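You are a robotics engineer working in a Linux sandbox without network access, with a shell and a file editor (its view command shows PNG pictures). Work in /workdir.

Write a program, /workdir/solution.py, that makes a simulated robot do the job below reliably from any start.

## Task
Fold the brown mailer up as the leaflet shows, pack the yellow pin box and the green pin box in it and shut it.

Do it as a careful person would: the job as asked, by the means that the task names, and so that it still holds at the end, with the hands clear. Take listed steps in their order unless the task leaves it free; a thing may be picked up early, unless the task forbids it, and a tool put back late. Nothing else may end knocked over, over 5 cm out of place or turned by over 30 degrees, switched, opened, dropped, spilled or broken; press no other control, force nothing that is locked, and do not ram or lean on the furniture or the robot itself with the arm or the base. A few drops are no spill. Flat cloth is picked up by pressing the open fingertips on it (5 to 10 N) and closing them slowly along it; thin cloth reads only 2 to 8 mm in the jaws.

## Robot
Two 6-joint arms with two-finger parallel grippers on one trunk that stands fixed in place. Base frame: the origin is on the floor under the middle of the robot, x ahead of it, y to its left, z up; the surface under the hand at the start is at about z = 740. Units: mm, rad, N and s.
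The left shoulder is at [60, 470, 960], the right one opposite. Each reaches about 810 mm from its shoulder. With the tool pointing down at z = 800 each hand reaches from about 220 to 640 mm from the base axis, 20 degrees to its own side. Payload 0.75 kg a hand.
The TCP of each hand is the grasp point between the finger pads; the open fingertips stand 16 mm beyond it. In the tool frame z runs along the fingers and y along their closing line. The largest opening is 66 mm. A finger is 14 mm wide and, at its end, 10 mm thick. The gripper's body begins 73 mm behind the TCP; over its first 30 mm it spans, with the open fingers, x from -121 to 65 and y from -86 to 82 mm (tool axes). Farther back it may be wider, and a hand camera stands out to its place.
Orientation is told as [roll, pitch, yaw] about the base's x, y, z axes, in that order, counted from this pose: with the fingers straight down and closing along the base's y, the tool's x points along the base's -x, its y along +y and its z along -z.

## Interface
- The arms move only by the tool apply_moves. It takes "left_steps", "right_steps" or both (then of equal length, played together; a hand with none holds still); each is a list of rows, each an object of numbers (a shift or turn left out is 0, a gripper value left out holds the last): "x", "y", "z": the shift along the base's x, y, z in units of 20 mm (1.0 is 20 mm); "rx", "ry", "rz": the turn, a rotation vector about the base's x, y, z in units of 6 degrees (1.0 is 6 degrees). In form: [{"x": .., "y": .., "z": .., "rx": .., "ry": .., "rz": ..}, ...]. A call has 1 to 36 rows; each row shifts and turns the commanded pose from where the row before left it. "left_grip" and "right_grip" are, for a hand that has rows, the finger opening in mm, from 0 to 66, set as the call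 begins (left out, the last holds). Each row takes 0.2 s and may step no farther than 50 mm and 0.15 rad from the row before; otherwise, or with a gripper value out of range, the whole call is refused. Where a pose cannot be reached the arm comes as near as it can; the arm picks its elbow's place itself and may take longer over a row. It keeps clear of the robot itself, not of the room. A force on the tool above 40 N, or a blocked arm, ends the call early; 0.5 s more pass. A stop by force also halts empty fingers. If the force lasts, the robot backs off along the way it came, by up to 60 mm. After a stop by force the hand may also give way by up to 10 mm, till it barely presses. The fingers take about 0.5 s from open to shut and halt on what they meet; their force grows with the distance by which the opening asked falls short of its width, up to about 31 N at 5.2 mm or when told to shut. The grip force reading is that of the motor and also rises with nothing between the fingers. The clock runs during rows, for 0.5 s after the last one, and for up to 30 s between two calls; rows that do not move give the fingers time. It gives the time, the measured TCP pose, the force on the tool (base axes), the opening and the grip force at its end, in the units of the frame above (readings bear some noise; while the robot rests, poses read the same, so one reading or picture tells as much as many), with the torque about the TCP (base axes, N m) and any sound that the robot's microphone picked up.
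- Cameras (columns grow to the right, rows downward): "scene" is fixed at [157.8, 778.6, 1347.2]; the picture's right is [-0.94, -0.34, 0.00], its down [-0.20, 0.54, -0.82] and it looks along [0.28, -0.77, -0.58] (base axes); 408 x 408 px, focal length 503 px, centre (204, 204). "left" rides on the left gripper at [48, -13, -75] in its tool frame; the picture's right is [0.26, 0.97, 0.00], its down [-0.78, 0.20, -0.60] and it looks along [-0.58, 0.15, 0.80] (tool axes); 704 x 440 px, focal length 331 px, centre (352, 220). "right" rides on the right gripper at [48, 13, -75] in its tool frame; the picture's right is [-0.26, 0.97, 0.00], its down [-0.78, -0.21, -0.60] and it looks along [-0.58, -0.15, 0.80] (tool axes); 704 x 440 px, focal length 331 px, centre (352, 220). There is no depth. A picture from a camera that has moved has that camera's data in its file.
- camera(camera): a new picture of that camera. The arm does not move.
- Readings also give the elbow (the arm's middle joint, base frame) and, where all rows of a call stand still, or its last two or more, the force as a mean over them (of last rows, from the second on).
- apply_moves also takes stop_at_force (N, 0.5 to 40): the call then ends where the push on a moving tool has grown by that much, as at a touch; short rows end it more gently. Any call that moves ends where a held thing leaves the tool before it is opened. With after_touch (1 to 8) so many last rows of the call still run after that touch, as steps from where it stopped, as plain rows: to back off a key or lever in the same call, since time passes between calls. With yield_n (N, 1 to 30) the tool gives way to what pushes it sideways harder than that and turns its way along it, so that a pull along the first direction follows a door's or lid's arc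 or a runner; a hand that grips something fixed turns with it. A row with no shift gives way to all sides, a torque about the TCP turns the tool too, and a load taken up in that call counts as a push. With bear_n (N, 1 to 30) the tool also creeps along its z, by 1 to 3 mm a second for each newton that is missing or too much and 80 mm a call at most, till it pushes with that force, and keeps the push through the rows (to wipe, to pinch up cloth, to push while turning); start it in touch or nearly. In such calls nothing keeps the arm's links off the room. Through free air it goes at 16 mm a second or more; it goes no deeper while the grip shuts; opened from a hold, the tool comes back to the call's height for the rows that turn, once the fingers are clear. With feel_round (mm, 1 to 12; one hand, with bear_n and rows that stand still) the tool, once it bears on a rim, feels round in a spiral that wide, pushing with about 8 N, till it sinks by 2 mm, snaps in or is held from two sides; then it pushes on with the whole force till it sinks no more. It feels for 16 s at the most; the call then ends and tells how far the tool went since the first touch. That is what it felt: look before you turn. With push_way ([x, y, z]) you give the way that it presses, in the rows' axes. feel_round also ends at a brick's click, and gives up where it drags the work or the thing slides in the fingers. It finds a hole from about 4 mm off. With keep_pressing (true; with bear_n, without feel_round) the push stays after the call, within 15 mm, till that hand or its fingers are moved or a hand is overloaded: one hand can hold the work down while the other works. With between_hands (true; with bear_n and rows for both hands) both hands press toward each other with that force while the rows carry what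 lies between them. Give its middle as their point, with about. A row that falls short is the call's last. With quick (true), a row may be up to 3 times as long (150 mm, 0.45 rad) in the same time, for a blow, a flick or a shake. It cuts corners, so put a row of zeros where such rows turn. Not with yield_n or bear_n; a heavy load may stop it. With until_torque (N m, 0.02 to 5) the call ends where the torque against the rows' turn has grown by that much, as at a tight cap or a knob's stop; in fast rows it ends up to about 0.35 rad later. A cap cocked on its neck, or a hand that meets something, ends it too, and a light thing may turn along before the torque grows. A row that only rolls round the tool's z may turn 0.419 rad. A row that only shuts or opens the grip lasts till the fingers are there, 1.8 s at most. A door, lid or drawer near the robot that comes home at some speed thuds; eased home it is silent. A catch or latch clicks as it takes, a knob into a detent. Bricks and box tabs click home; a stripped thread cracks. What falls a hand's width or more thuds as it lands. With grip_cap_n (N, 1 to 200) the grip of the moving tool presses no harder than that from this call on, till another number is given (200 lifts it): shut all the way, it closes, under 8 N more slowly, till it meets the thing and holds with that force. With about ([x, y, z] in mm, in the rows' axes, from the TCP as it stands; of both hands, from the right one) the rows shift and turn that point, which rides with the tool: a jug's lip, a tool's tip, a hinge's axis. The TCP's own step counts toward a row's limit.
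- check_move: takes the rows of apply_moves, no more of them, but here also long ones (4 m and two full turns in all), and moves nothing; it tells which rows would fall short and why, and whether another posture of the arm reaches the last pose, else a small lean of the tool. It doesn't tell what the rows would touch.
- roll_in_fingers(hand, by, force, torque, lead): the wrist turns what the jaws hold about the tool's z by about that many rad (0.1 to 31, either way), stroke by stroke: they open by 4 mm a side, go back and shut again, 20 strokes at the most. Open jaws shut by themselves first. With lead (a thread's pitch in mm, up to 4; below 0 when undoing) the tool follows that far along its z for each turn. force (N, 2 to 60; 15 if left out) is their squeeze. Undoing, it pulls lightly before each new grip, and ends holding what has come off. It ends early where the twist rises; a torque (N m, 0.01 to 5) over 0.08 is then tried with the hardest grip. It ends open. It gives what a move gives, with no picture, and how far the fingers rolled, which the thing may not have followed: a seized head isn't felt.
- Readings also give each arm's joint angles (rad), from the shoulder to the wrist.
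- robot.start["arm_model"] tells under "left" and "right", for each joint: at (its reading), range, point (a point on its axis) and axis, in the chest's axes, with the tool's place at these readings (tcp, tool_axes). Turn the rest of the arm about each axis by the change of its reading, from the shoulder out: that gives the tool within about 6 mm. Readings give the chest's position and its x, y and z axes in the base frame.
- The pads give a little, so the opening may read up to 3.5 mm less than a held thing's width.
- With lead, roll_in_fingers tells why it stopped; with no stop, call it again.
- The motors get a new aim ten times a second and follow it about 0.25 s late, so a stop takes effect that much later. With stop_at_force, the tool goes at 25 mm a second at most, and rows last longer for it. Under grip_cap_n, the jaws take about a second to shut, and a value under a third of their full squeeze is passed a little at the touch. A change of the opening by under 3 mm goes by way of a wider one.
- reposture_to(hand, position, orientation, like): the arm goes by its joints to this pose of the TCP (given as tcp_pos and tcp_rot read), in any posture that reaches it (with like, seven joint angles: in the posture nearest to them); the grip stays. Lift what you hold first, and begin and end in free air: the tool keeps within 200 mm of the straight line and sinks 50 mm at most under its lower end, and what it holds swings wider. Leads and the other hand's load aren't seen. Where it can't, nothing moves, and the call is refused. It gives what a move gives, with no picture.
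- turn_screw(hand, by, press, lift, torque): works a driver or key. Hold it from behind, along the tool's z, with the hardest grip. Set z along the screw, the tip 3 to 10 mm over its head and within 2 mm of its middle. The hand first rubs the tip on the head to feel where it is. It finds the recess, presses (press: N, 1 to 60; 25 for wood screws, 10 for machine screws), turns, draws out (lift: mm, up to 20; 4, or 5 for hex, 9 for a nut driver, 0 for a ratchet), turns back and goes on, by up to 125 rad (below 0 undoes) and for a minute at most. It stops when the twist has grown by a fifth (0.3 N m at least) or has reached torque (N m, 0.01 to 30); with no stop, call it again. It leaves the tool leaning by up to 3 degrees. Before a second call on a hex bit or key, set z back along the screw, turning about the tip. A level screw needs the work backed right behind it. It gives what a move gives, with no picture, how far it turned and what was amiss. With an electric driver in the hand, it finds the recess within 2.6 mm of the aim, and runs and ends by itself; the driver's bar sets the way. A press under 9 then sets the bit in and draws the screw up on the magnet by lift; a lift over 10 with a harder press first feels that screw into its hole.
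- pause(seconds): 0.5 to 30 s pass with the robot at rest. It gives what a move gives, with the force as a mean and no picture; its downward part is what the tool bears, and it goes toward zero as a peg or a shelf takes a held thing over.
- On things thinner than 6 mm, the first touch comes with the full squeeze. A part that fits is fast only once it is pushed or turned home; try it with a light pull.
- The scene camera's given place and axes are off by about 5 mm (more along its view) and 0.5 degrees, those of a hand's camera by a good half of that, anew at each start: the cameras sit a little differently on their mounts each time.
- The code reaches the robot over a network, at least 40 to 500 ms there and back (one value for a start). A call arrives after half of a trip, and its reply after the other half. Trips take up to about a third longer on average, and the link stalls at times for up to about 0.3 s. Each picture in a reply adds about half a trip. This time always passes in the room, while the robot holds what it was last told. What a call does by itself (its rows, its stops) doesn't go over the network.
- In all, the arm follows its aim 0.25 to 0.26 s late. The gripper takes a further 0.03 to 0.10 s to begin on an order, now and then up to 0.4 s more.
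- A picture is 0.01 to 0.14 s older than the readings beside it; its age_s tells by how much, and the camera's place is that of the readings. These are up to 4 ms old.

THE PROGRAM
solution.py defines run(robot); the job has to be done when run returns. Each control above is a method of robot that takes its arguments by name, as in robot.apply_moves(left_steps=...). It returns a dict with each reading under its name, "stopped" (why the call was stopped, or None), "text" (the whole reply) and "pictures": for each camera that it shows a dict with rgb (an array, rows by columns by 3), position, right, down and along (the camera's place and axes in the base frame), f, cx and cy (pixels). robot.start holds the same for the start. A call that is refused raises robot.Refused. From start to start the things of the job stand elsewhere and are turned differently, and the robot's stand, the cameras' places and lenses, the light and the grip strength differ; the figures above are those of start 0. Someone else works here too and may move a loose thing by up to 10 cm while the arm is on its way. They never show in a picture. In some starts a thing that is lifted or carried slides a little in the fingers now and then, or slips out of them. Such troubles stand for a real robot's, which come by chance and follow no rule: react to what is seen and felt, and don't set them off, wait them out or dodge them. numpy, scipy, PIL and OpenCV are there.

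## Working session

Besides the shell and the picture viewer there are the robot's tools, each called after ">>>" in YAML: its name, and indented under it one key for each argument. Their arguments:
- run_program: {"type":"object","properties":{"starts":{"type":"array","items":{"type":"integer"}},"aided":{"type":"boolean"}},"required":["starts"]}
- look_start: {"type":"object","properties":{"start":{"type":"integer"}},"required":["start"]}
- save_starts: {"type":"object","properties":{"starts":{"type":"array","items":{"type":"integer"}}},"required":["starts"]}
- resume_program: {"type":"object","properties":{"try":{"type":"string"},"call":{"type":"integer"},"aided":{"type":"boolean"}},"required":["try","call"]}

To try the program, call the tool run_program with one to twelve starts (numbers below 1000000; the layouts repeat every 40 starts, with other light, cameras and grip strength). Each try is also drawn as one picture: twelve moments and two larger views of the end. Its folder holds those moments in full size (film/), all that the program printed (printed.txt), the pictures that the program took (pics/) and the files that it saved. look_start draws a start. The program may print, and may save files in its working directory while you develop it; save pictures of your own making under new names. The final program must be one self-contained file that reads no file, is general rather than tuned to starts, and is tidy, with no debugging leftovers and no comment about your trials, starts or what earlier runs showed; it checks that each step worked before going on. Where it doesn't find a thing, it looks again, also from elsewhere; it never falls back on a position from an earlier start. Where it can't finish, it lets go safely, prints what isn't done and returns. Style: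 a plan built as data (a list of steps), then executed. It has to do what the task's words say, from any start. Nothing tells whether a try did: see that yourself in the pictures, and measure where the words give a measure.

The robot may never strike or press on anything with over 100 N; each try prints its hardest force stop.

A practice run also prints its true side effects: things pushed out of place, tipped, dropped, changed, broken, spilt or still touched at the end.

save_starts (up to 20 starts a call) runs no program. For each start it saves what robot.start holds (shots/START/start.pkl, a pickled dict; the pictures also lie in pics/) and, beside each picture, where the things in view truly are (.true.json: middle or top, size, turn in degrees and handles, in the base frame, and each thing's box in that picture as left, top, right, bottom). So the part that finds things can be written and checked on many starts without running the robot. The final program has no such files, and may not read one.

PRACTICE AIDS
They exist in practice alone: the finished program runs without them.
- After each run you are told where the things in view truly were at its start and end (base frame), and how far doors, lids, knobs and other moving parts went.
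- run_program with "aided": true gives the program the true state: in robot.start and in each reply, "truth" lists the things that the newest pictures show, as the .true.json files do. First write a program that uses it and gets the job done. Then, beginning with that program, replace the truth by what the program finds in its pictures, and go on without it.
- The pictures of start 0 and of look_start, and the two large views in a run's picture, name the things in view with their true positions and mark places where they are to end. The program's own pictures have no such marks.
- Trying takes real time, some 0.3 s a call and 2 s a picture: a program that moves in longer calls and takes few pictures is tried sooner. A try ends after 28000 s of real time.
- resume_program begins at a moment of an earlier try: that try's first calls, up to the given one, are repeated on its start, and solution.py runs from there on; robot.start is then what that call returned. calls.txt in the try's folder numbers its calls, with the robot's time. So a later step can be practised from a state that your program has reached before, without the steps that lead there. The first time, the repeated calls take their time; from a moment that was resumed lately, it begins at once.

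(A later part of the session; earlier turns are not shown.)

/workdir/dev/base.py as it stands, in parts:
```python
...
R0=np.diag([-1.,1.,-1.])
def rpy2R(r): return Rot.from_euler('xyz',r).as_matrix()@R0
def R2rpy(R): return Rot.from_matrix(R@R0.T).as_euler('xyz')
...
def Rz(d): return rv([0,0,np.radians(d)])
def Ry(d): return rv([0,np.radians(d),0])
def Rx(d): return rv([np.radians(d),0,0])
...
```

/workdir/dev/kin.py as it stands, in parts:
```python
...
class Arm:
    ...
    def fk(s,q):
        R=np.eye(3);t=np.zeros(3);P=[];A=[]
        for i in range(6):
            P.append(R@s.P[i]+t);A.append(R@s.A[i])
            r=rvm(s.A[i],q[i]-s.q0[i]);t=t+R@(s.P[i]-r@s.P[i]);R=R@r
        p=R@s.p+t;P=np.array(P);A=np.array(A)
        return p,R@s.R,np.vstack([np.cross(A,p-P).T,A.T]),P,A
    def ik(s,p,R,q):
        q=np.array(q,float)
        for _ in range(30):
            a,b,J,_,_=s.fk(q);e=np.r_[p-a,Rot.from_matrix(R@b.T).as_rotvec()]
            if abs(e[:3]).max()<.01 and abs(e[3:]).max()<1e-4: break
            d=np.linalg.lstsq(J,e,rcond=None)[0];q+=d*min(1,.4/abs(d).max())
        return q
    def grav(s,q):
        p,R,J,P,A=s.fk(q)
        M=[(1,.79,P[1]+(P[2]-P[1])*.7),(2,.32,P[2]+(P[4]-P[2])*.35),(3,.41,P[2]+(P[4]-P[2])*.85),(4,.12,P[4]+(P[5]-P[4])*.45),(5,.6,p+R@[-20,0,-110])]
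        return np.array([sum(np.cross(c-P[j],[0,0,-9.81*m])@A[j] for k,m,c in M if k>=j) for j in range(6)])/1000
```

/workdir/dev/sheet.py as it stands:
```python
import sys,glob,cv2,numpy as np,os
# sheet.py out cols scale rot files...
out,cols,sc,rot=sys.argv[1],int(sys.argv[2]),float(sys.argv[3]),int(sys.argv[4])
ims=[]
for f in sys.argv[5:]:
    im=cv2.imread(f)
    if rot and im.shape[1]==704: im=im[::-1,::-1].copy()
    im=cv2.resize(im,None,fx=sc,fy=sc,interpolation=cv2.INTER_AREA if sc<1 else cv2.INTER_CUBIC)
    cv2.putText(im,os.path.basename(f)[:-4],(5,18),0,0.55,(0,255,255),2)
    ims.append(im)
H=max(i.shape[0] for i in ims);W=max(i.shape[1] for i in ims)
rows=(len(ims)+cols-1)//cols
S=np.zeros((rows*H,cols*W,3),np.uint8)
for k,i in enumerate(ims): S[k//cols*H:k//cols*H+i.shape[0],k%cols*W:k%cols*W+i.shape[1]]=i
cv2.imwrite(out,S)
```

```bash
cd /workdir; d=$(ls -d runs/*/ | tail -1); sed 's/left cmd//;s/None//' $d/log.txt | tail -62; python3 dev/sheet.py dev/s.png 2 1 1 $(ls $d/pics/*_right.png | tail -5)
```

```text
right cmd [ 340. -140.  900.] got [338.5, -138.0, 892.2] rerr [-0.6  0.5  0.4] F [11.4, 14.0, -3.5]  t 25.4
steps
 [360.  60. 790.] got [357.6, 63.2, 793.8] rerr [-0.4 -0.   6.8] F [-10.2, 14.4, 4.0]  t 27.2
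 [362.  60. 790.] got [358.5, 61.6, 793.3] rerr [-0.6 -0.1  6.8] F [-10.8, 15.6, 3.1]  t 28.1
 [364.  60. 790.] got [362.0, 61.5, 793.4] rerr [-0.7 -0.3  6.9] F [-12.0, 14.7, 2.5]  t 29.0
 [366.  60. 790.] got [363.0, 62.1, 792.5] rerr [-0.7 -0.3  6.9] F [-11.8, 14.7, 3.0]  t 29.9
 [368.  60. 790.] got [365.6, 61.9, 793.2] rerr [-0.7 -0.3  6.9] F [-12.7, 15.8, 2.8]  t 30.9
 [370.  60. 790.] got [367.8, 61.1, 792.6] rerr [-0.7 -0.4  6.9] F [-13.2, 15.1, 2.7]  t 31.9
 [372.  60. 790.] got [369.1, 61.7, 791.8] rerr [-0.7 -0.3  6.9] F [-12.0, 15.5, 1.8]  t 32.8
 [370.  60. 790.] got [369.1, 61.7, 791.8] rerr [-0.7 -0.2  6.8] F [-2.1, 3.5, 2.2]  t 33.7
 [368.  60. 790.] got [367.5, 60.8, 791.4] rerr [-0.7 -0.2  6.8] F [6.0, -6.9, 2.4]  t 34.6
 [366.  60. 790.] got [365.7, 60.1, 791.1] rerr [-0.6 -0.2  6.8] F [5.8, -7.8, 1.4]  t 35.7
 [364.  60. 790.] got [363.7, 61.8, 788.6] rerr [-0.4 -0.   6.8] F [7.1, -8.5, -0.2]  t 36.6
 [362.  60. 790.] got [361.9, 61.3, 787.7] rerr [-0.3 -0.   6.8] F [8.2, -9.0, 0.2]  t 37.5
 [360.  60. 790.] got [358.7, 62.6, 785.0] rerr [-0.   0.1  6.8] F [8.7, -11.1, -0.9]  t 38.5
 [360.  62. 790.] got [357.8, 64.0, 783.4] rerr [0.2 0.3 6.8] F [9.5, -13.1, -3.2]  t 39.4
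 [360.  64. 790.] got [356.5, 66.0, 781.5] rerr [0.5 0.4 6.8] F [10.0, -14.8, -4.8]  t 40.3
 [360.  66. 790.] got [356.4, 68.6, 779.5] rerr [0.6 0.6 6.9] F [9.6, -16.0, -4.6]  t 41.2
 [360.  68. 790.] got [355.4, 70.6, 777.7] rerr [0.8 0.6 6.9] F [11.6, -16.5, -5.7]  t 42.2
 [360.  70. 790.] got [355.4, 72.4, 777.0] rerr [0.8 0.6 6.9] F [12.7, -16.3, -6.4]  t 43.1
 [360.  72. 790.] got [355.5, 74.6, 776.7] rerr [0.8 0.6 6.9] F [11.1, -16.7, -6.5]  t 44.1
 [360.  70. 790.] got [355.1, 75.4, 776.4] rerr [0.8 0.6 6.9] F [2.0, -1.6, -6.6]  t 45.0
 [360.  68. 790.] got [355.1, 75.4, 776.9] rerr [0.9 0.7 6.9] F [-3.5, 4.5, -5.6]  t 45.9
 [360.  66. 790.] got [356.9, 72.5, 779.9] rerr [0.5 0.5 6.8] F [-5.5, 7.8, -5.1]  t 46.9
 [360.  64. 790.] got [357.8, 69.5, 783.3] rerr [0.3 0.3 6.8] F [-5.7, 9.9, -2.5]  t 47.8
 [360.  62. 790.] got [357.5, 67.2, 784.6] rerr [0.1 0.2 6.8] F [-6.6, 11.3, -1.2]  t 48.7
 [360.  60. 790.] got [358.9, 63.4, 788.4] rerr [-0.3 -0.   6.8] F [-9.9, 13.5, 0.0]  t 49.6
 [360.  60. 792.] got [358.7, 63.5, 789.0] rerr [-0.1  0.1  6.8] F [-9.4, 11.6, -1.3]  t 50.6
 [360.  60. 794.] got [357.8, 62.8, 789.3] rerr [-0.1  0.1  6.8] F [-5.1, 7.6, -1.8]  t 51.6
 [360.  60. 796.] got [357.5, 63.7, 789.5] rerr [0.1 0.2 6.8] F [-5.5, 8.1, -2.7]  t 52.5
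 [360.  60. 798.] got [357.5, 63.7, 789.7] rerr [0.2 0.2 6.8] F [-1.3, 0.8, -2.9]  t 53.5
 [360.  60. 800.] got [357.0, 64.2, 789.9] rerr [0.4 0.3 6.8] F [-0.9, 0.6, -4.2]  t 54.4
 [360.  60. 802.] got [356.3, 64.9, 790.1] rerr [0.5 0.5 6.8] F [-0.4, 2.1, -4.6]  t 55.4
 [360.  60. 800.] got [356.3, 64.8, 790.4] rerr [0.5 0.5 6.8] F [0.9, -1.0, -2.7]  t 56.3
 [360.  60. 798.] got [356.5, 64.4, 790.6] rerr [0.5 0.4 6.8] F [-0.5, 0.3, -1.3]  t 57.2
 [360.  60. 796.] got [357.3, 63.5, 791.0] rerr [0.2 0.2 6.8] F [3.2, -4.9, -1.3]  t 58.1
 [360.  60. 794.] got [357.7, 62.8, 791.0] rerr [-0.   0.1  6.8] F [0.2, -0.2, -0.4]  t 59.1
 [360.  60. 792.] got [358.0, 62.3, 791.0] rerr [-0.1  0.1  6.8] F [-2.5, 3.9, 1.9]  t 60.0
 [360.  60. 790.] got [358.8, 61.6, 791.1] rerr [-0.4 -0.1  6.8] F [0.2, 0.9, 2.4]  t 60.9
press
 [360.  60. 780.] got [360.1, 59.5, 786.7] rerr [-0.9 -0.5  6.8] F [-0.3, 0.0, 5.5]  t 61.8
 [360.  60. 776.] got [360.0, 59.5, 782.4] rerr [-0.8 -0.5  6.8] F [-1.2, 1.1, 3.8]  t 62.8
 [360.  60. 772.] got [360.6, 58.8, 779.8] rerr [-1.1 -0.6  6.8] F [2.2, -3.9, 4.6]  t 63.7
 [360.  60. 768.] got [360.0, 59.5, 774.9] rerr [-0.9 -0.5  6.8] F [-1.2, 2.3, 4.7]  t 64.6
 [360.  60. 764.] got [360.1, 59.7, 770.1] rerr [-0.9 -0.5  6.8] F [-2.5, 3.2, 4.5]  t 65.5
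 [360.  60. 760.] got [360.7, 58.8, 767.4] rerr [-1.2 -0.6  6.8] F [2.5, -4.2, 5.0]  t 66.5
 [360.  60. 756.] got [360.3, 59.1, 763.4] rerr [-1.1 -0.6  6.8] F [3.0, -4.1, 4.3]  t 67.4
 [360.  60. 752.] got [360.3, 59.0, 760.3] rerr [-0.9 -0.6  6.8] F [-0.8, 1.2, 6.9]  t 68.3
 [360.  60. 748.] got [360.7, 58.6, 760.1] rerr [-1.2 -0.6  6.8] F [-2.8, 4.7, 11.9]  t 69.3
 [360.  60. 744.] got [361.4, 57.8, 760.1] rerr [-1.5 -0.9  6.7] F [-2.4, 3.2, 17.2]  t 70.2
 [360.  60. 740.] got [362.2, 56.7, 759.9] rerr [-1.8 -1.1  6.7] F [-0.4, 0.5, 19.8]  t 71.1
 [360.  60. 736.] got [363.0, 55.4, 760.0] rerr [-2.1 -1.3  6.7] F [-6.1, 8.9, 24.4]  t 72.0
 [360.  60. 732.] got [363.8, 54.7, 759.6] rerr [-2.4 -1.5  6.7] F [-8.4, 12.2, 27.9]  t 73.0
 [360.  60. 736.] got [364.1, 54.3, 759.6] rerr [-2.5 -1.5  6.7] F [-5.8, 7.9, 23.5]  t 73.9
 [360.  60. 742.] got [364.1, 54.4, 759.7] rerr [-2.4 -1.5  6.7] F [-4.9, 5.1, 15.8]  t 74.8
 [360.  60. 748.] got [363.8, 54.7, 759.8] rerr [-2.3 -1.5  6.7] F [-1.4, 0.0, 8.2]  t 75.7
 [360.  60. 754.] got [361.9, 57.5, 760.3] rerr [-1.5 -1.   6.7] F [1.2, -2.4, -2.7]  t 76.7
 [360.  60. 760.] got [360.7, 59.6, 760.3] rerr [-0.9 -0.6  6.7] F [7.1, -10.2, -0.7]  t 77.6
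 [360.  60. 766.] got [358.7, 62.0, 760.5] rerr [-0.3 -0.1  6.7] F [7.6, -9.2, -4.7]  t 78.5
 [360.  60. 772.] got [357.2, 63.8, 760.6] rerr [0.3 0.2 6.7] F [8.1, -10.8, -6.0]  t 79.5
 [360.  60. 778.] got [355.8, 65.9, 761.6] rerr [0.9 0.6 6.7] F [7.6, -7.7, -7.5]  t 80.5
 [360.  60. 784.] got [355.2, 66.6, 766.8] rerr [1.2 0.8 6.7] F [0.9, -0.6, -8.1]  t 81.4
```

View /workdir/dev/s.png

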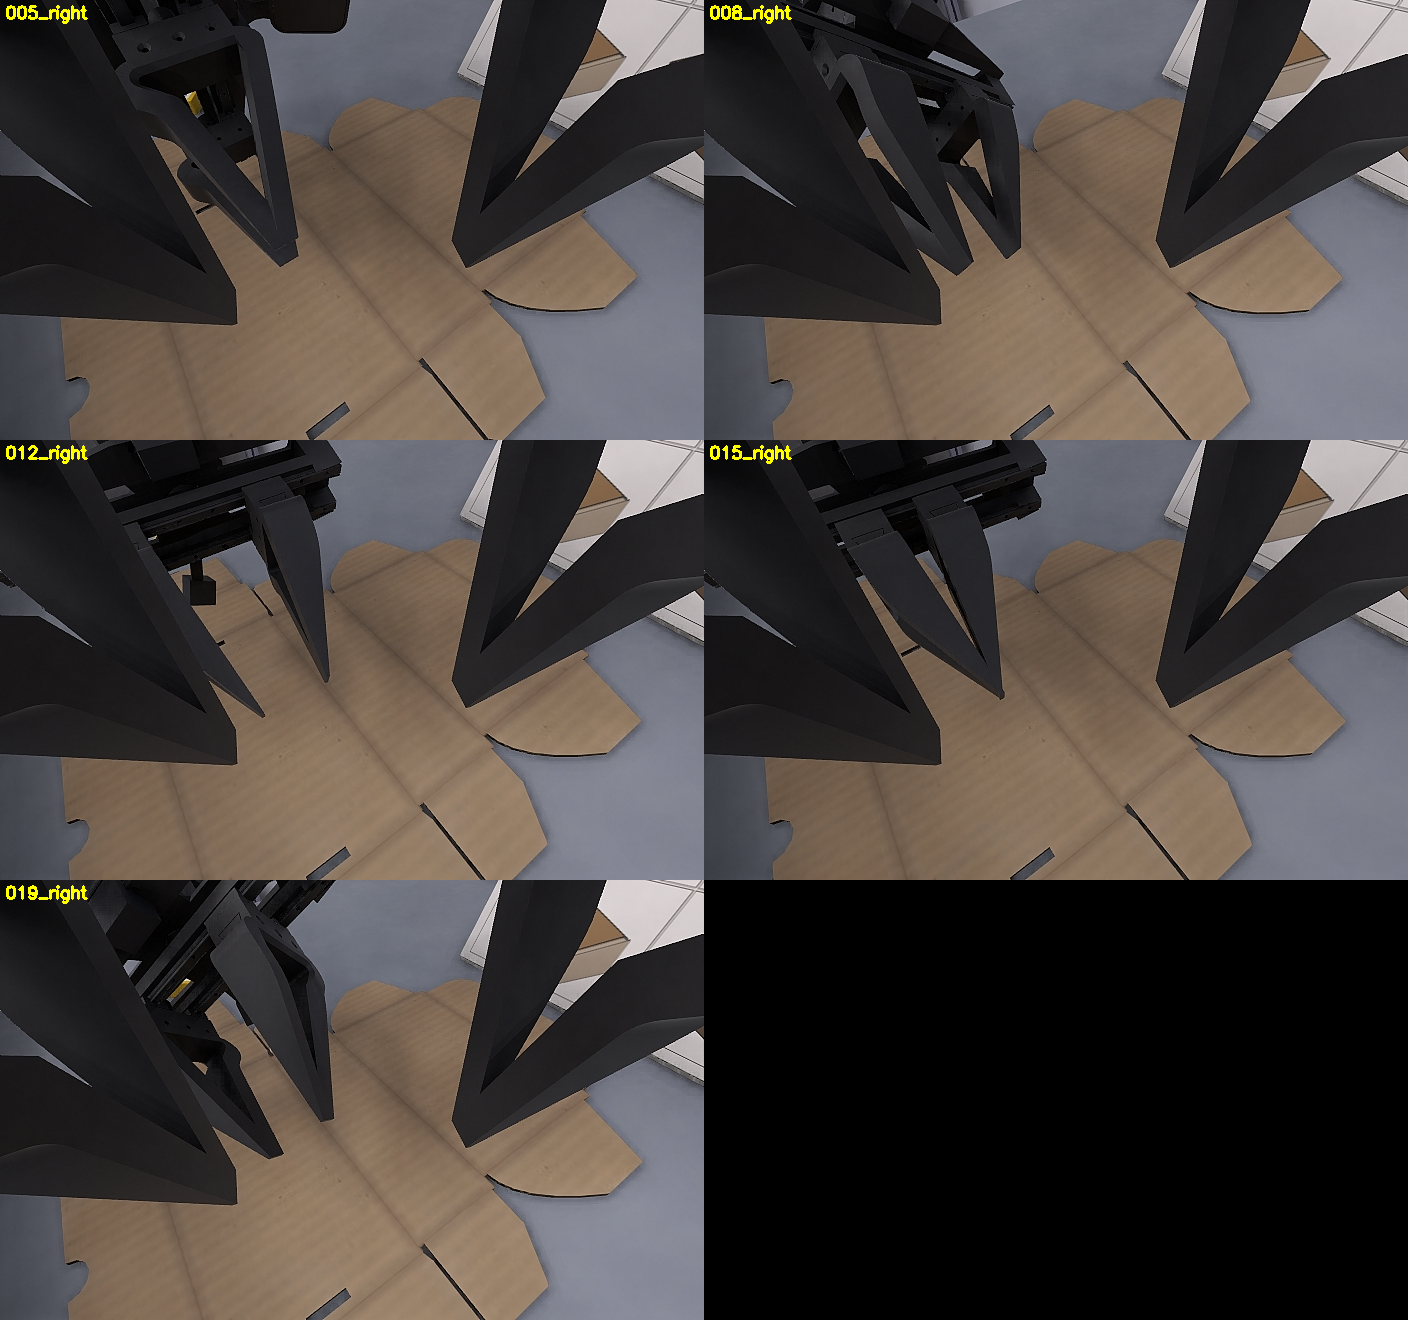

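```bash
cd /workdir; cat dev/base.py dev/kin.py > solution.py; cat >> solution.py <<'E'
def run(robot):
    rng=np.random.default_rng(0);H=('left','right')
    A={h:Arm(robot.start,h) for h in H};qc={h:A[h].q0.copy() for h in H};log=[]
    def play(Q):
        a={}
        for h in H:
            rows=[];p0,Ra=A[h].fk(qc[h])[:2]
            for q in Q[h]:
                p,R=A[h].fk(q)[:2];d=(p-p0)/20;w=Rot.from_matrix(R@Ra.T).as_rotvec()/np.radians(6);p0,Ra=p,R
                rows.append(dict(x=d[0],y=d[1],z=d[2],rx=w[0],ry=w[1],rz=w[2]))
            a[h+'_steps']=rows;qc[h]=Q[h][-1]
        r=robot.apply_moves(**a);log.append((Q,r))
    for k in range(14):
        T={}
        for h,g in zip(H,(1,-1)):
            R=Rx(-g*rng.uniform(0,45))@Rz(-g*rng.uniform(0,70))@Ry(rng.uniform(-15,15))@R0
            T[h]=A[h].ik(np.array([rng.uniform(320,420),g*rng.uniform(110,230),rng.uniform(830,880)]),R,A[h].q0)
        n=int(max(4,max(abs(T[h]-qc[h]).max() for h in H)/.04));n=min(n,36)
        play({h:np.linspace(qc[h],T[h],n+1)[1:] for h in H})
        play({h:[qc[h]] for h in H})
        for j in range(6):
            d={h:rng.choice([-1,1],6)*rng.uniform(.2,1,6)*[.02,.04,.04,.08,.08,.08] for h in H};n=rng.choice([1,3,6])
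            play({h:np.linspace(qc[h],T[h]+d[h],n+1)[1:] for h in H})
    pickle.dump((robot.start,log),open('out.pkl','wb'))
E
```

```text
(no output)
```

>>> run_program:
  starts: [38,11]

```text
start 38: the program crashed; ended at 42 s after 19 calls; force stops 0; side effects: none; picture: runs/008_start38/film.png
truly, at the start (base frame, mm): brown mailer middle [343.0, 13.0, 741.0], turned -92.0 degrees; yellow pin box middle [388.0, 283.0, 748.0], turned -130.0 degrees; brown mailer inside top [347.0, 12.0, 743.0], turned -92.0 degrees; green pin box middle [416.0, -288.0, 748.0], turned 139.0 degrees; brown mailer left outer wall middle [347.0, 133.0, 741.0], turned to -0.0 degrees (shut 90.0, open 0.0); brown mailer left wall top middle [348.0, 164.0, 741.0], turned to -0.0 degrees (shut 90.0, open 0.0); brown mailer left front ear middle [269.0, 127.0, 741.0], turned to -0.0 degrees (shut 90.0, open 0.0); brown mailer left inner wall middle [349.0, 194.0, 741.0], turned to -0.0 degrees (shut 90.0, open 0.0); brown mailer left back ear middle [424.0, 123.0, 741.0], turned to 0.0 degrees (shut 90.0, open 0.0); brown mailer front wall middle [265.0, 15.0, 741.0], turned to 0.0 degrees (shut 90.0, open 0.0); brown mailer back wall middle [423.0, 10.0, 741.0], turned to -0.0 degrees (shut 90.0, open 0.0); brown mailer left lid wing middle [503.0, 110.0, 741.0], turned to 0.0 degrees (shut 90.0, open 0.0); brown mailer right wall top middle [339.0, -139.0, 741.0], turned to -0.0 degrees (shut 90.0, open 0.0); brown mailer right outer wall middle [340.0, -108.0, 741.0], turned to -0.0 degrees (shut 90.0, open 0.0); brown mailer right inner wall middle [338.0, -169.0, 741.0], turned to -0.0 degrees (shut 90.0, open 0.0); brown mailer right back ear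 middle [418.0, -102.0, 741.0], turned to 0.0 degrees (shut 90.0, open 0.0)
truly, at the end (base frame, mm): brown mailer middle [343.0, 13.0, 741.0], turned -92.0 degrees; yellow pin box middle [388.0, 283.0, 748.0], turned -130.0 degrees; brown mailer inside top [347.0, 12.0, 743.0], turned -92.0 degrees; green pin box middle [416.0, -288.0, 748.0], turned 139.0 degrees; brown mailer left wall top middle [348.0, 164.0, 741.0], turned to -0.0 degrees (shut 90.0, open 0.0); brown mailer left back ear middle [424.0, 123.0, 741.0], turned to 0.0 degrees (shut 90.0, open 0.0); brown mailer left outer wall middle [347.0, 133.0, 741.0], turned to -0.0 degrees (shut 90.0, open 0.0); brown mailer left inner wall middle [349.0, 194.0, 741.0], turned to -0.0 degrees (shut 90.0, open 0.0); brown mailer right inner wall middle [338.0, -169.0, 741.0], turned to -0.0 degrees (shut 90.0, open 0.0); brown mailer right wall top middle [339.0, -139.0, 741.0], turned to -0.0 degrees (shut 90.0, open 0.0); brown mailer right outer wall middle [340.0, -108.0, 741.0], turned to -0.0 degrees (shut 90.0, open 0.0); brown mailer left lid wing middle [503.0, 110.0, 741.0], turned to 0.0 degrees (shut 90.0, open 0.0); brown mailer left front ear middle [269.0, 127.0, 741.0], turned to -0.0 degrees (shut 90.0, open 0.0); brown mailer right back ear middle [418.0, -102.0, 741.0], turned to 0.0 degrees (shut 90.0, open 0.0); brown mailer back wall middle [423.0, 10.0, 741.0], turned to -0.0 degrees (shut 90.0, open 0.0); brown mailer right front ear middle [263.0, -98.0, 741.0], turned to -0.0 degrees (shut 90.0, open 0.0)
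truly, parts that move: brown mailer left outer wall turns from 90 (shut) to 0 (open) degrees: -0 at the start, -0 to -0 on the way, -0 at the end; brown mailer left wall top turns from 90 (shut) to 0 (open) degrees: -0 at the start, -0 to -0 on the way, -0 at the end; brown mailer left front ear turns from 90 (shut) to 0 (open) degrees: -0 at the start, -0 to -0 on the way, -0 at the end; brown mailer left inner wall turns from 90 (shut) to 0 (open) degrees: -0 at the start, -0 to -0 on the way, -0 at the end; brown mailer left back ear turns from 90 (shut) to 0 (open) degrees: 0 at the start, 0 to 0 on the way, 0 at the end; brown mailer front wall turns from 90 (shut) to 0 (open) degrees: 0 at the start, 0 to 0 on the way, 0 at the end; brown mailer back wall turns from 90 (shut) to 0 (open) degrees: -0 at the start, -0 to -0 on the way, -0 at the end; brown mailer left lid wing turns from 90 (shut) to 0 (open) degrees: 0 at the start, 0 to 0 on the way, 0 at the end
Traceback (most recent call last):
  File "solution.py", line 80, in run
    play({h:np.linspace(qc[h],T[h]+d[h],n+1)[1:] for h in H})
    ~~~~^^^^^^^^^^^^^^^^^^^^^^^^^^^^^^^^^^^^^^^^^^^^^^^^^^^^^
  File "solution.py", line 69, in play
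    r=robot.apply_moves(**a);log.append((Q,r))
Refused: row 1 steps farther than a row can; nothing moved

start 11: the program crashed; ended at 43 s after 19 calls; force stops 0; side effects: none; picture: runs/008_start11/film.png
truly, at the start (base frame, mm): brown mailer middle [352.0, 0.0, 741.0], turned -88.0 degrees; yellow pin box middle [477.0, 322.0, 748.0], turned 151.0 degrees; brown mailer inside top [356.0, 0.0, 743.0], turned -88.0 degrees; green pin box middle [354.0, -289.0, 748.0], turned -131.0 degrees; brown mailer left outer wall middle [348.0, 121.0, 741.0], turned to -0.0 degrees (shut 90.0, open 0.0); brown mailer left wall top middle [347.0, 152.0, 741.0], turned to -0.0 degrees (shut 90.0, open 0.0); brown mailer left inner wall middle [346.0, 182.0, 741.0], turned to -0.0 degrees (shut 90.0, open 0.0); brown mailer left front ear middle [271.0, 110.0, 741.0], turned to -0.0 degrees (shut 90.0, open 0.0); brown mailer left back ear middle [426.0, 115.0, 741.0], turned to 0.0 degrees (shut 90.0, open 0.0); brown mailer front wall middle [273.0, -2.0, 741.0], turned to 0.0 degrees (shut 90.0, open 0.0); brown mailer back wall middle [431.0, 2.0, 741.0], turned to -0.0 degrees (shut 90.0, open 0.0); brown mailer left lid wing middle [506.0, 107.0, 741.0], turned to 0.0 degrees (shut 90.0, open 0.0); brown mailer right outer wall middle [356.0, -121.0, 741.0], turned to -0.0 degrees (shut 90.0, open 0.0); brown mailer right wall top middle [356.0, -152.0, 741.0], turned to -0.0 degrees (shut 90.0, open 0.0); brown mailer right front ear middle [278.0, -115.0, 741.0], turned to -0.0 degrees (shut 90.0, open 0.0); brown mailer right inner wall middle [357.0, -182.0, 741.0], turned to -0.0 degrees (shut 90.0, open 0.0)
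truly, at the end (base frame, mm): brown mailer middle [352.0, 0.0, 741.0], turned -88.0 degrees; yellow pin box middle [477.0, 322.0, 748.0], turned 151.0 degrees; brown mailer inside top [356.0, 0.0, 743.0], turned -88.0 degrees; green pin box middle [354.0, -289.0, 748.0], turned -131.0 degrees; brown mailer right inner wall middle [357.0, -182.0, 741.0], turned to -0.0 degrees (shut 90.0, open 0.0); brown mailer left wall top middle [347.0, 152.0, 741.0], turned to -0.0 degrees (shut 90.0, open 0.0); brown mailer right wall top middle [356.0, -152.0, 741.0], turned to -0.0 degrees (shut 90.0, open 0.0); brown mailer left outer wall middle [348.0, 121.0, 741.0], turned to -0.0 degrees (shut 90.0, open 0.0); brown mailer left back ear middle [426.0, 115.0, 741.0], turned to 0.0 degrees (shut 90.0, open 0.0); brown mailer left inner wall middle [346.0, 182.0, 741.0], turned to -0.0 degrees (shut 90.0, open 0.0); brown mailer right outer wall middle [356.0, -121.0, 741.0], turned to -0.0 degrees (shut 90.0, open 0.0); brown mailer right front ear middle [278.0, -115.0, 741.0], turned to -0.0 degrees (shut 90.0, open 0.0); brown mailer left front ear middle [271.0, 110.0, 741.0], turned to -0.0 degrees (shut 90.0, open 0.0); brown mailer left lid wing middle [506.0, 107.0, 741.0], turned to 0.0 degrees (shut 90.0, open 0.0); brown mailer right back ear middle [433.0, -110.0, 741.0], turned to 0.0 degrees (shut 90.0, open 0.0); brown mailer back wall middle [431.0, 2.0, 741.0], turned to -0.0 degrees (shut 90.0, open 0.0)
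truly, parts that move: brown mailer left outer wall turns from 90 (shut) to 0 (open) degrees: -0 at the start, -0 to -0 on the way, -0 at the end; brown mailer left wall top turns from 90 (shut) to 0 (open) degrees: -0 at the start, -0 to -0 on the way, -0 at the end; brown mailer left inner wall turns from 90 (shut) to 0 (open) degrees: -0 at the start, -0 to -0 on the way, -0 at the end; brown mailer left front ear turns from 90 (shut) to 0 (open) degrees: -0 at the start, -0 to -0 on the way, -0 at the end; brown mailer left back ear turns from 90 (shut) to 0 (open) degrees: 0 at the start, 0 to 0 on the way, 0 at the end; brown mailer front wall turns from 90 (shut) to 0 (open) degrees: 0 at the start, 0 to 0 on the way, 0 at the end; brown mailer back wall turns from 90 (shut) to 0 (open) degrees: -0 at the start, -0 to -0 on the way, -0 at the end; brown mailer left lid wing turns from 90 (shut) to 0 (open) degrees: 0 at the start, 0 to 0 on the way, 0 at the end
Traceback (most recent call last):
  File "solution.py", line 80, in run
    play({h:np.linspace(qc[h],T[h]+d[h],n+1)[1:] for h in H})
    ~~~~^^^^^^^^^^^^^^^^^^^^^^^^^^^^^^^^^^^^^^^^^^^^^^^^^^^^^
  File "solution.py", line 69, in play
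    r=robot.apply_moves(**a);log.append((Q,r))
Refused: row 1 steps farther than a row can; nothing moved
```

```bash
cd /workdir; cat > dev/plot.py <<'E'
import numpy as np,cv2
def scatter(sets,title,size=(400,300),lines=False):
    W,H=size;im=np.full((H,W,3),255,'u1');X=np.concatenate([s[0] for s in sets]);Y=np.concatenate([s[1] for s in sets])
    x0,x1,y0,y1=X.min(),X.max()+1e-9,Y.min(),Y.max()+1e-9
    f=lambda x,y:(int(40+(x-x0)/(x1-x0)*(W-50)),int(H-20-(y-y0)/(y1-y0)*(H-40)))
    if y0<0<y1: cv2.line(im,f(x0,0),f(x1,0),(200,200,200))
    if x0<0<x1: cv2.line(im,f(0,y0),f(0,y1),(200,200,200))
    for (x,y),c in zip(sets,[(0,0,255),(255,0,0),(0,150,0),(0,0,0),(200,0,200),(0,150,200)]*3):
        pp=[f(a,b) for a,b in zip(x,y)]
        for p in pp: cv2.circle(im,p,2,c,-1)
        if lines: cv2.polylines(im,[np.array(pp)],False,c)
    for t,p in ((title,(120,14)),('%.2f'%y1,(0,24)),('%.2f'%y0,(0,H-22)),('%.2f'%x0,(40,H-4)),('%.2f'%x1,(W-50,H-4))): cv2.putText(im,t,p,0,.42,(0,0,0))
    return im
def grid(ims,cols,out='dev/s.png'):
    while len(ims)%cols: ims.append(ims[0]*0)
    cv2.imwrite(out,np.vstack([np.hstack(ims[i:i+cols]) for i in range(0,len(ims),cols)]))
E
cat > dev/fr.py <<'E'
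import sys,glob;sys.path.insert(0,'dev')
from base import *; from kin import *; from plot import *
S=[]
for d in sorted(glob.glob('runs/008*')):
    st,log=pickle.load(open(d+'/out.pkl','rb'))
    for h in('left','right'):
        arm=Arm(st,h);D=[];qp=arm.q0
        for Q,r in log:
            q=np.array(r[h+'_joint angles'])[JJ];J=arm.fk(q)[2]
            tau=J.T@np.r_[np.array(r[h+'_force'])/1000,r[h+'_ft_torque']]
            D.append([np.degrees(Q[h][-1]-q),tau,np.degrees(q-qp),arm.grav(q)]);qp=q
        S.append(np.array(D))
ims=[]
for j in range(6): ims.append(scatter([(D[:,0,j],D[:,1,j]) for D in S],f'j{j} tau vs cmd-read'))
for j in range(6): ims.append(scatter([(np.clip(D[:,2,j],-6,6),D[:,0,j]) for D in S],f'j{j} cmd-read vs moved'))
for j in range(1,4): ims.append(scatter([(D[:,3,j],D[:,0,j]) for D in S],f'j{j} cmd-read vs grav'))
grid(ims,3)
E
python3 dev/fr.py
```

```text
Traceback (most recent call last):
  File "/workdir/dev/fr.py", line 5, in <module>
    st,log=pickle.load(open(d+'/out.pkl','rb'))
                       ~~~~^^^^^^^^^^^^^^^^^^^
FileNotFoundError: [Errno 2] No such file or directory: 'runs/008_start11/out.pkl'
```

View /workdir/dev/s.png

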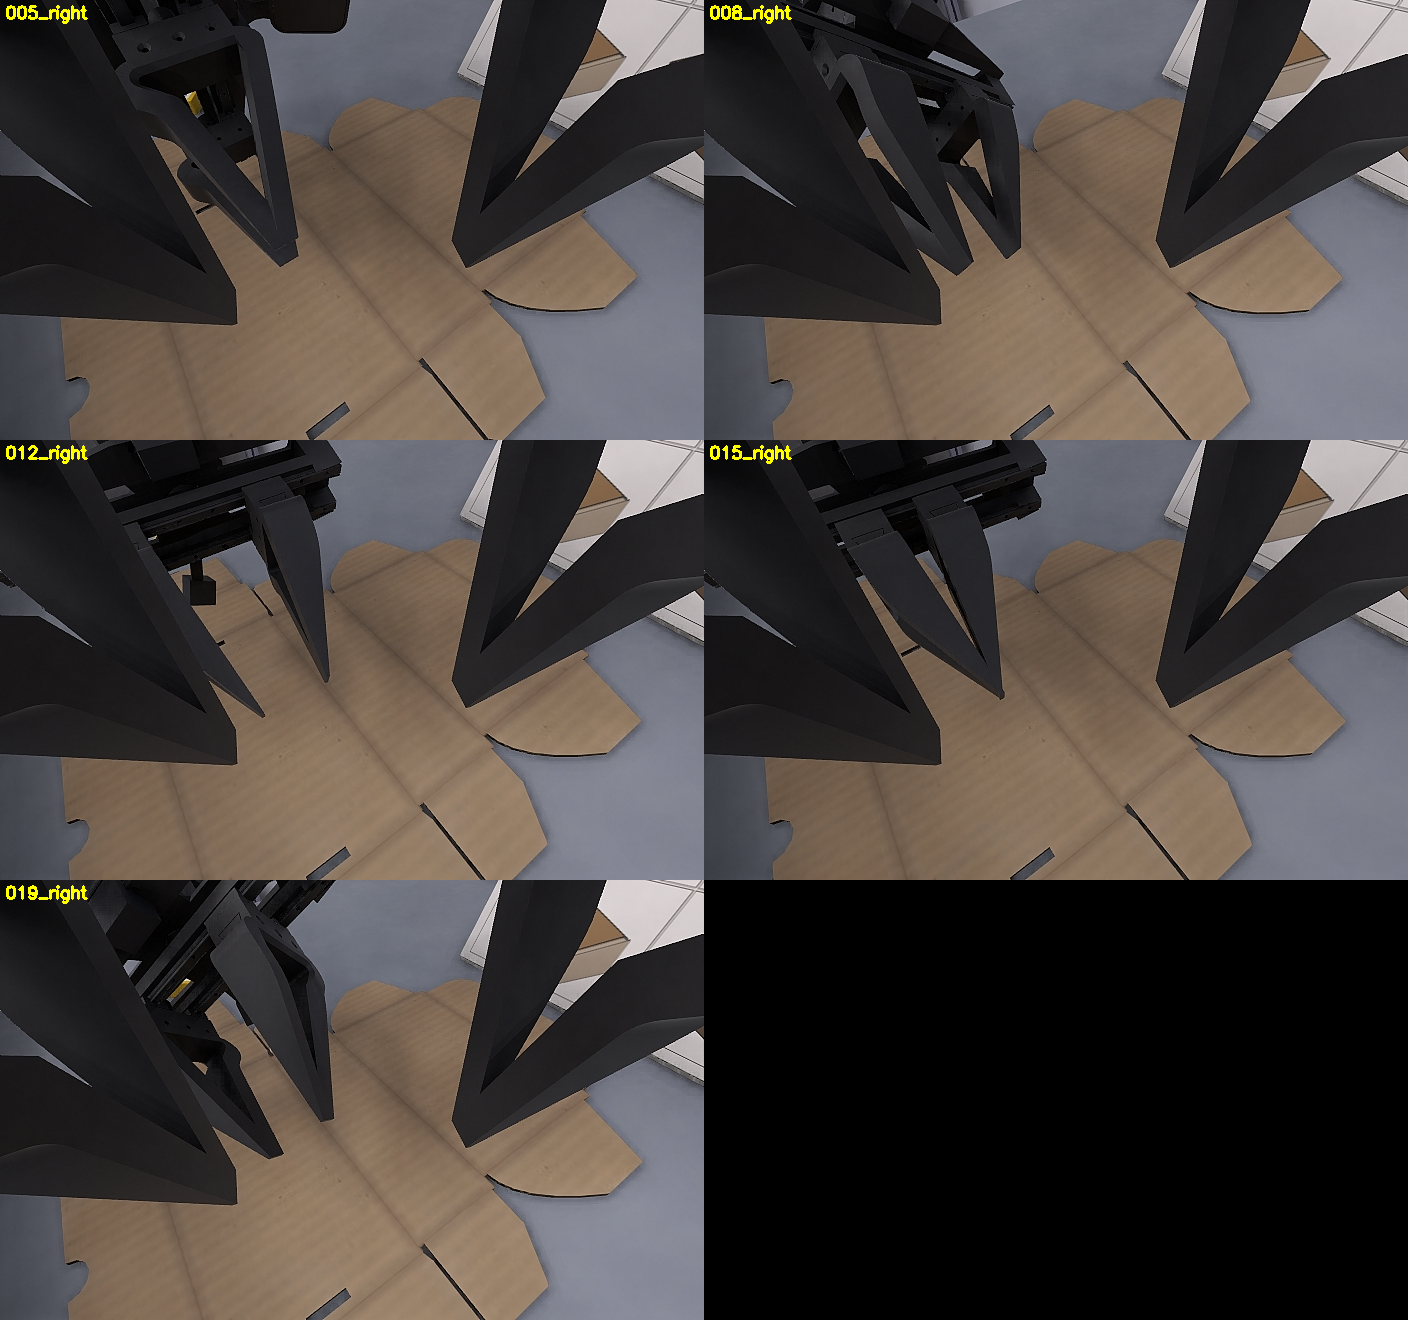

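```bash
cd /workdir; sed -i 's/n=rng.choice(\[1,3,6\])/n=rng.choice([3,4,8])/' solution.py
```

```text
(no output)
```

>>> run_program:
  starts: [38]
  aided: true

```text
start 38: the program ran to its end; ended at 239 s after 112 calls; force stops 0; side effects: none; picture: runs/009_start38/film.png
truly, at the start (base frame, mm): brown mailer middle [343.0, 13.0, 741.0], turned -92.0 degrees; yellow pin box middle [388.0, 283.0, 748.0], turned -130.0 degrees; brown mailer inside top [347.0, 12.0, 743.0], turned -92.0 degrees; green pin box middle [416.0, -288.0, 748.0], turned 139.0 degrees; brown mailer left outer wall middle [347.0, 133.0, 741.0], turned to -0.0 degrees (shut 90.0, open 0.0); brown mailer left wall top middle [348.0, 164.0, 741.0], turned to -0.0 degrees (shut 90.0, open 0.0); brown mailer left front ear middle [269.0, 127.0, 741.0], turned to -0.0 degrees (shut 90.0, open 0.0); brown mailer left inner wall middle [349.0, 194.0, 741.0], turned to -0.0 degrees (shut 90.0, open 0.0); brown mailer left back ear middle [424.0, 123.0, 741.0], turned to 0.0 degrees (shut 90.0, open 0.0); brown mailer front wall middle [265.0, 15.0, 741.0], turned to 0.0 degrees (shut 90.0, open 0.0); brown mailer back wall middle [423.0, 10.0, 741.0], turned to -0.0 degrees (shut 90.0, open 0.0); brown mailer left lid wing middle [503.0, 110.0, 741.0], turned to 0.0 degrees (shut 90.0, open 0.0); brown mailer right wall top middle [339.0, -139.0, 741.0], turned to -0.0 degrees (shut 90.0, open 0.0); brown mailer right outer wall middle [340.0, -108.0, 741.0], turned to -0.0 degrees (shut 90.0, open 0.0); brown mailer right inner wall middle [338.0, -169.0, 741.0], turned to -0.0 degrees (shut 90.0, open 0.0); brown mailer right back ear middle [418.0, -102.0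, 741.0], turned to 0.0 degrees (shut 90.0, open 0.0)
truly, at the end (base frame, mm): brown mailer middle [343.0, 13.0, 741.0], turned -92.0 degrees; yellow pin box middle [388.0, 283.0, 748.0], turned -130.0 degrees; brown mailer inside top [347.0, 12.0, 743.0], turned -92.0 degrees; green pin box middle [416.0, -288.0, 748.0], turned 139.0 degrees; brown mailer left outer wall middle [347.0, 133.0, 741.0], turned to -0.0 degrees (shut 90.0, open 0.0); brown mailer left wall top middle [348.0, 164.0, 741.0], turned to -0.0 degrees (shut 90.0, open 0.0); brown mailer left inner wall middle [349.0, 194.0, 741.0], turned to -0.0 degrees (shut 90.0, open 0.0); brown mailer left back ear middle [424.0, 123.0, 741.0], turned to 0.0 degrees (shut 90.0, open 0.0); brown mailer left front ear middle [269.0, 127.0, 741.0], turned to -0.0 degrees (shut 90.0, open 0.0); brown mailer right inner wall middle [338.0, -169.0, 741.0], turned to -0.0 degrees (shut 90.0, open 0.0); brown mailer left lid wing middle [503.0, 110.0, 741.0], turned to 0.0 degrees (shut 90.0, open 0.0); brown mailer back wall middle [423.0, 10.0, 741.0], turned to -0.0 degrees (shut 90.0, open 0.0); brown mailer right back ear middle [418.0, -102.0, 741.0], turned to 0.0 degrees (shut 90.0, open 0.0); brown mailer front wall middle [265.0, 15.0, 741.0], turned to 0.0 degrees (shut 90.0, open 0.0); brown mailer right outer wall middle [340.0, -108.0, 741.0], turned to -0.0 degrees (shut 90.0, open 0.0); brown mailer right lid wing middle [497.0, -94.0, 741.0], turned to 0.0 degrees (shut 90.0, open 0.0)
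truly, parts that move: brown mailer left outer wall turns from 90 (shut) to 0 (open) degrees: -0 at the start, -0 to -0 on the way, -0 at the end; brown mailer left wall top turns from 90 (shut) to 0 (open) degrees: -0 at the start, -0 to -0 on the way, -0 at the end; brown mailer left front ear turns from 90 (shut) to 0 (open) degrees: -0 at the start, -0 to -0 on the way, -0 at the end; brown mailer left inner wall turns from 90 (shut) to 0 (open) degrees: -0 at the start, -0 to -0 on the way, -0 at the end; brown mailer left back ear turns from 90 (shut) to 0 (open) degrees: 0 at the start, 0 to 0 on the way, 0 at the end; brown mailer front wall turns from 90 (shut) to 0 (open) degrees: 0 at the start, 0 to 0 on the way, 0 at the end; brown mailer back wall turns from 90 (shut) to 0 (open) degrees: -0 at the start, -0 to -0 on the way, -0 at the end; brown mailer left lid wing turns from 90 (shut) to 0 (open) degrees: 0 at the start, 0 to 0 on the way, 0 at the end
```

```bash
cd /workdir; sed -i 's/008\*/009*/' dev/fr.py; python3 dev/fr.py
```

```text
(no output)
```

View /workdir/dev/s.png

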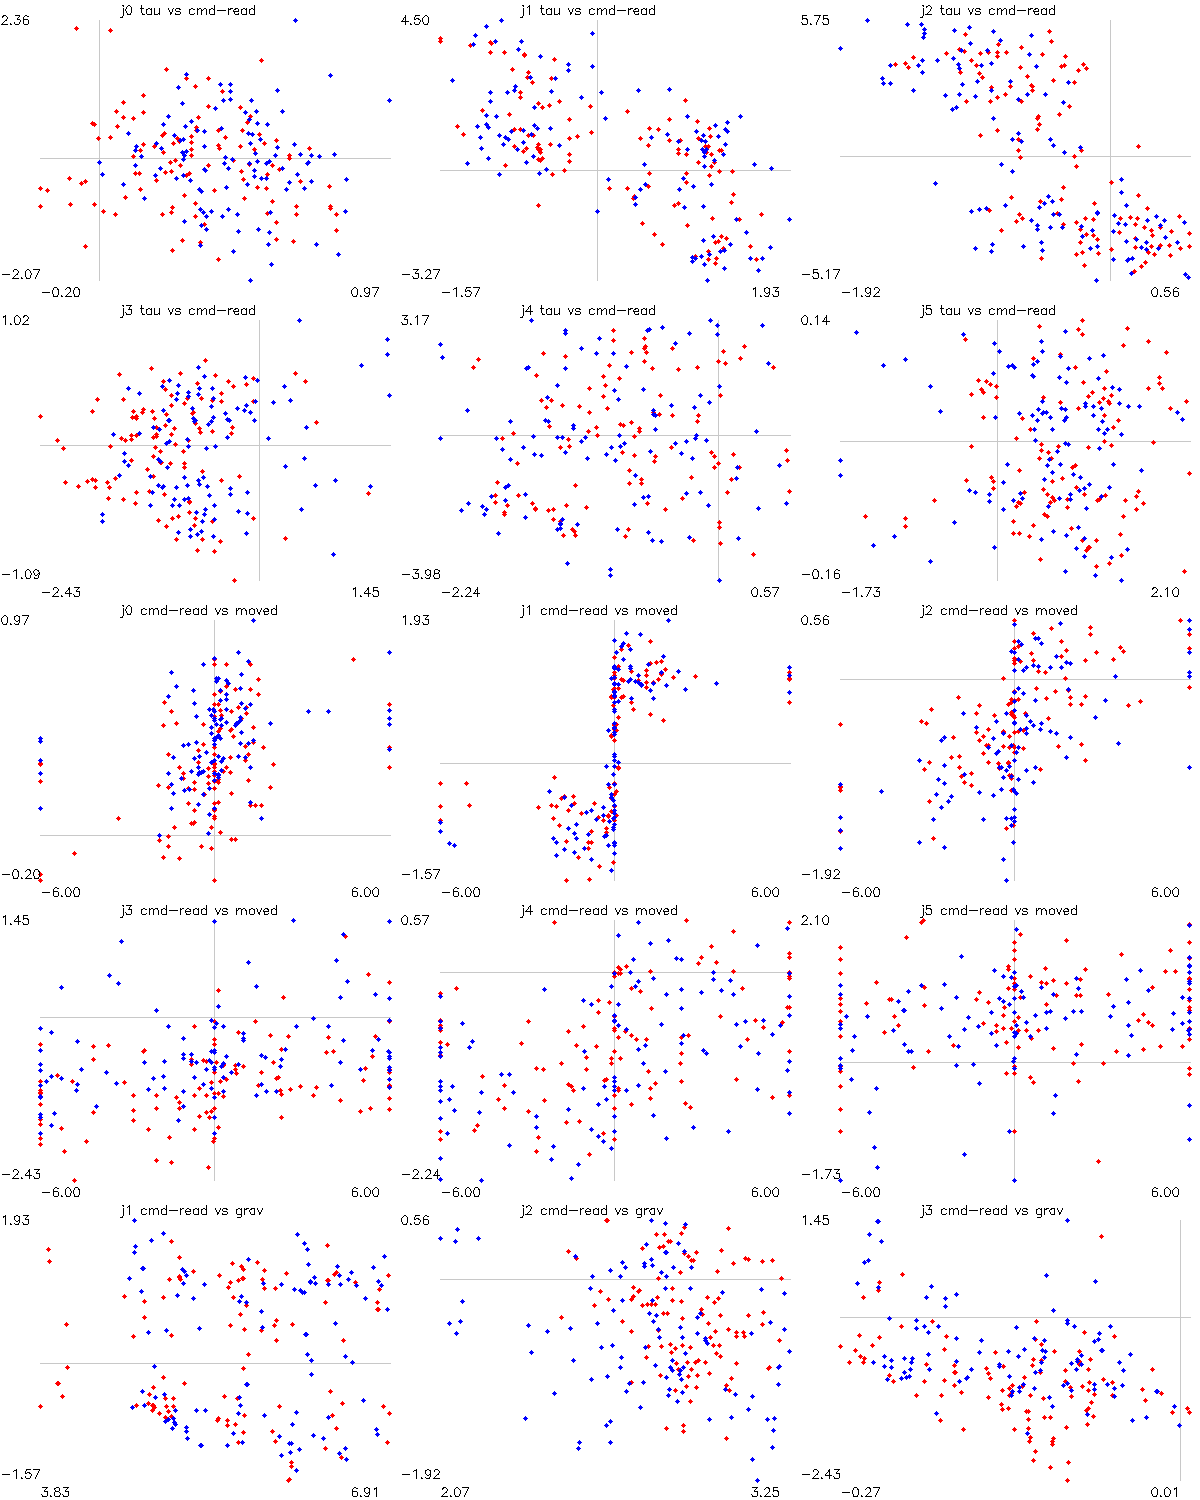

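```bash
cd /workdir; cat > dev/fr.py <<'E'
import sys,glob;sys.path.insert(0,'dev')
from base import *; from kin import *; from plot import *
np.set_printoptions(precision=2,suppress=True,linewidth=200)
S=[]
for d in sorted(glob.glob('runs/009*')):
    st,log=pickle.load(open(d+'/out.pkl','rb'))
    for h in('left','right'):
        arm=Arm(st,h);D=[];qp=arm.q0;A=[];b=[];W=[]
        Roff=R0@arm.R.T; print('start rot',st[h+'_tcp_rot'],R2rpy(arm.R)*57.3, st[h+'_tcp_pos'],arm.p)
        for Q,r in log:
            q=np.array(r[h+'_joint angles'])[JJ];q=arm.ik(np.array(r[h+'_tcp_pos']),rpy2R(r[h+'_tcp_rot']),q);J=arm.fk(q)[2];Ji=np.linalg.inv(J)
            Rt=arm.fk(q)[1]@arm.R.T
            M=np.c_[Ji[:,:3]*57.3,Ji[:,3:]@Rt]
            e=np.degrees(Q[h][-1]-q);mv=np.degrees(q-qp);g=arm.grav(q);qp=q
            D.append([e,mv,g,*M.T])
            for j in range(6):
                if abs(mv[j])>.35:
                    row=np.zeros(24);row[:6]=-M[j];row[6+j]=np.sign(mv[j]);row[12+j]=-g[j];row[18+j]=np.sign(mv[j])*abs(g[j]);A.append(row);b.append(e[j])
        A=np.array(A);b=np.array(b);P=np.diag([1e-4]*12+[1,1e-4,1e-4,1e-3,1e-3,1]+[1,1e-4,1,1,1,1]);x=np.linalg.solve(A.T@A+P,A.T@b)
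        print(h,'off',x[:6],'fr',x[6:12],'sag',x[12:18],'ld',x[18:],'rms',np.std(A@x-b))
        D=np.array(D);D[:,0]+=np.einsum('nkj,k->nj',D[:,3:],x[:6]);S.append(D)
ims=[]
for j in range(6): ims.append(scatter([(np.clip(D[:,1,j],-6,6),D[:,0,j]) for D in S],f'j{j} cmd-read vs moved'))
for j in range(1,4): ims.append(scatter([(D[:,2,j],D[:,0,j]) for D in S],f'j{j} cmd-read vs grav'))
grid(ims,3)
E
python3 dev/fr.py; sed -n 1,12p runs/009_start38/calls.txt
```

```text
start rot [0.011, 0.009, -0.002] [ 0.63  0.52 -0.09] [327.8, 133.3, 986.0] [328.05 133.07 985.8 ]
left off [ 0.01 -0.93  9.17 -0.93 -0.85 -0.03] fr [0.1  0.59 0.2  0.22 0.22 0.07] sag [0.   0.18 0.11 0.27 0.63 0.03] ld [ 0.    0.07  0.06  0.16 -0.02  0.02] rms 0.27006565606149924
start rot [-0.009, 0.007, 0.0] [-0.53  0.36 -0.  ] [331.1, -124.9, 1046.3] [ 331.55 -124.83 1046.2 ]
right off [-1.72 -1.38  9.5   0.91 -0.52  0.08] fr [0.12 0.61 0.61 0.24 0.28 0.2 ] sag [0.   0.23 0.03 0.3  0.58 0.  ] ld [ 0.    0.09 -0.06 -0.2  -0.05  0.1 ] rms 0.2611728958012582
1 7.9 s apply_moves
2 8.8 s apply_moves
3 11.2 s apply_moves
4 12.7 s apply_moves
5 15.1 s apply_moves
6 16.6 s apply_moves
7 19.1 s apply_moves
8 21.4 s apply_moves
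9 25.0 s apply_moves
10 25.9 s apply_moves
11 27.3 s apply_moves
12 28.7 s apply_moves
```

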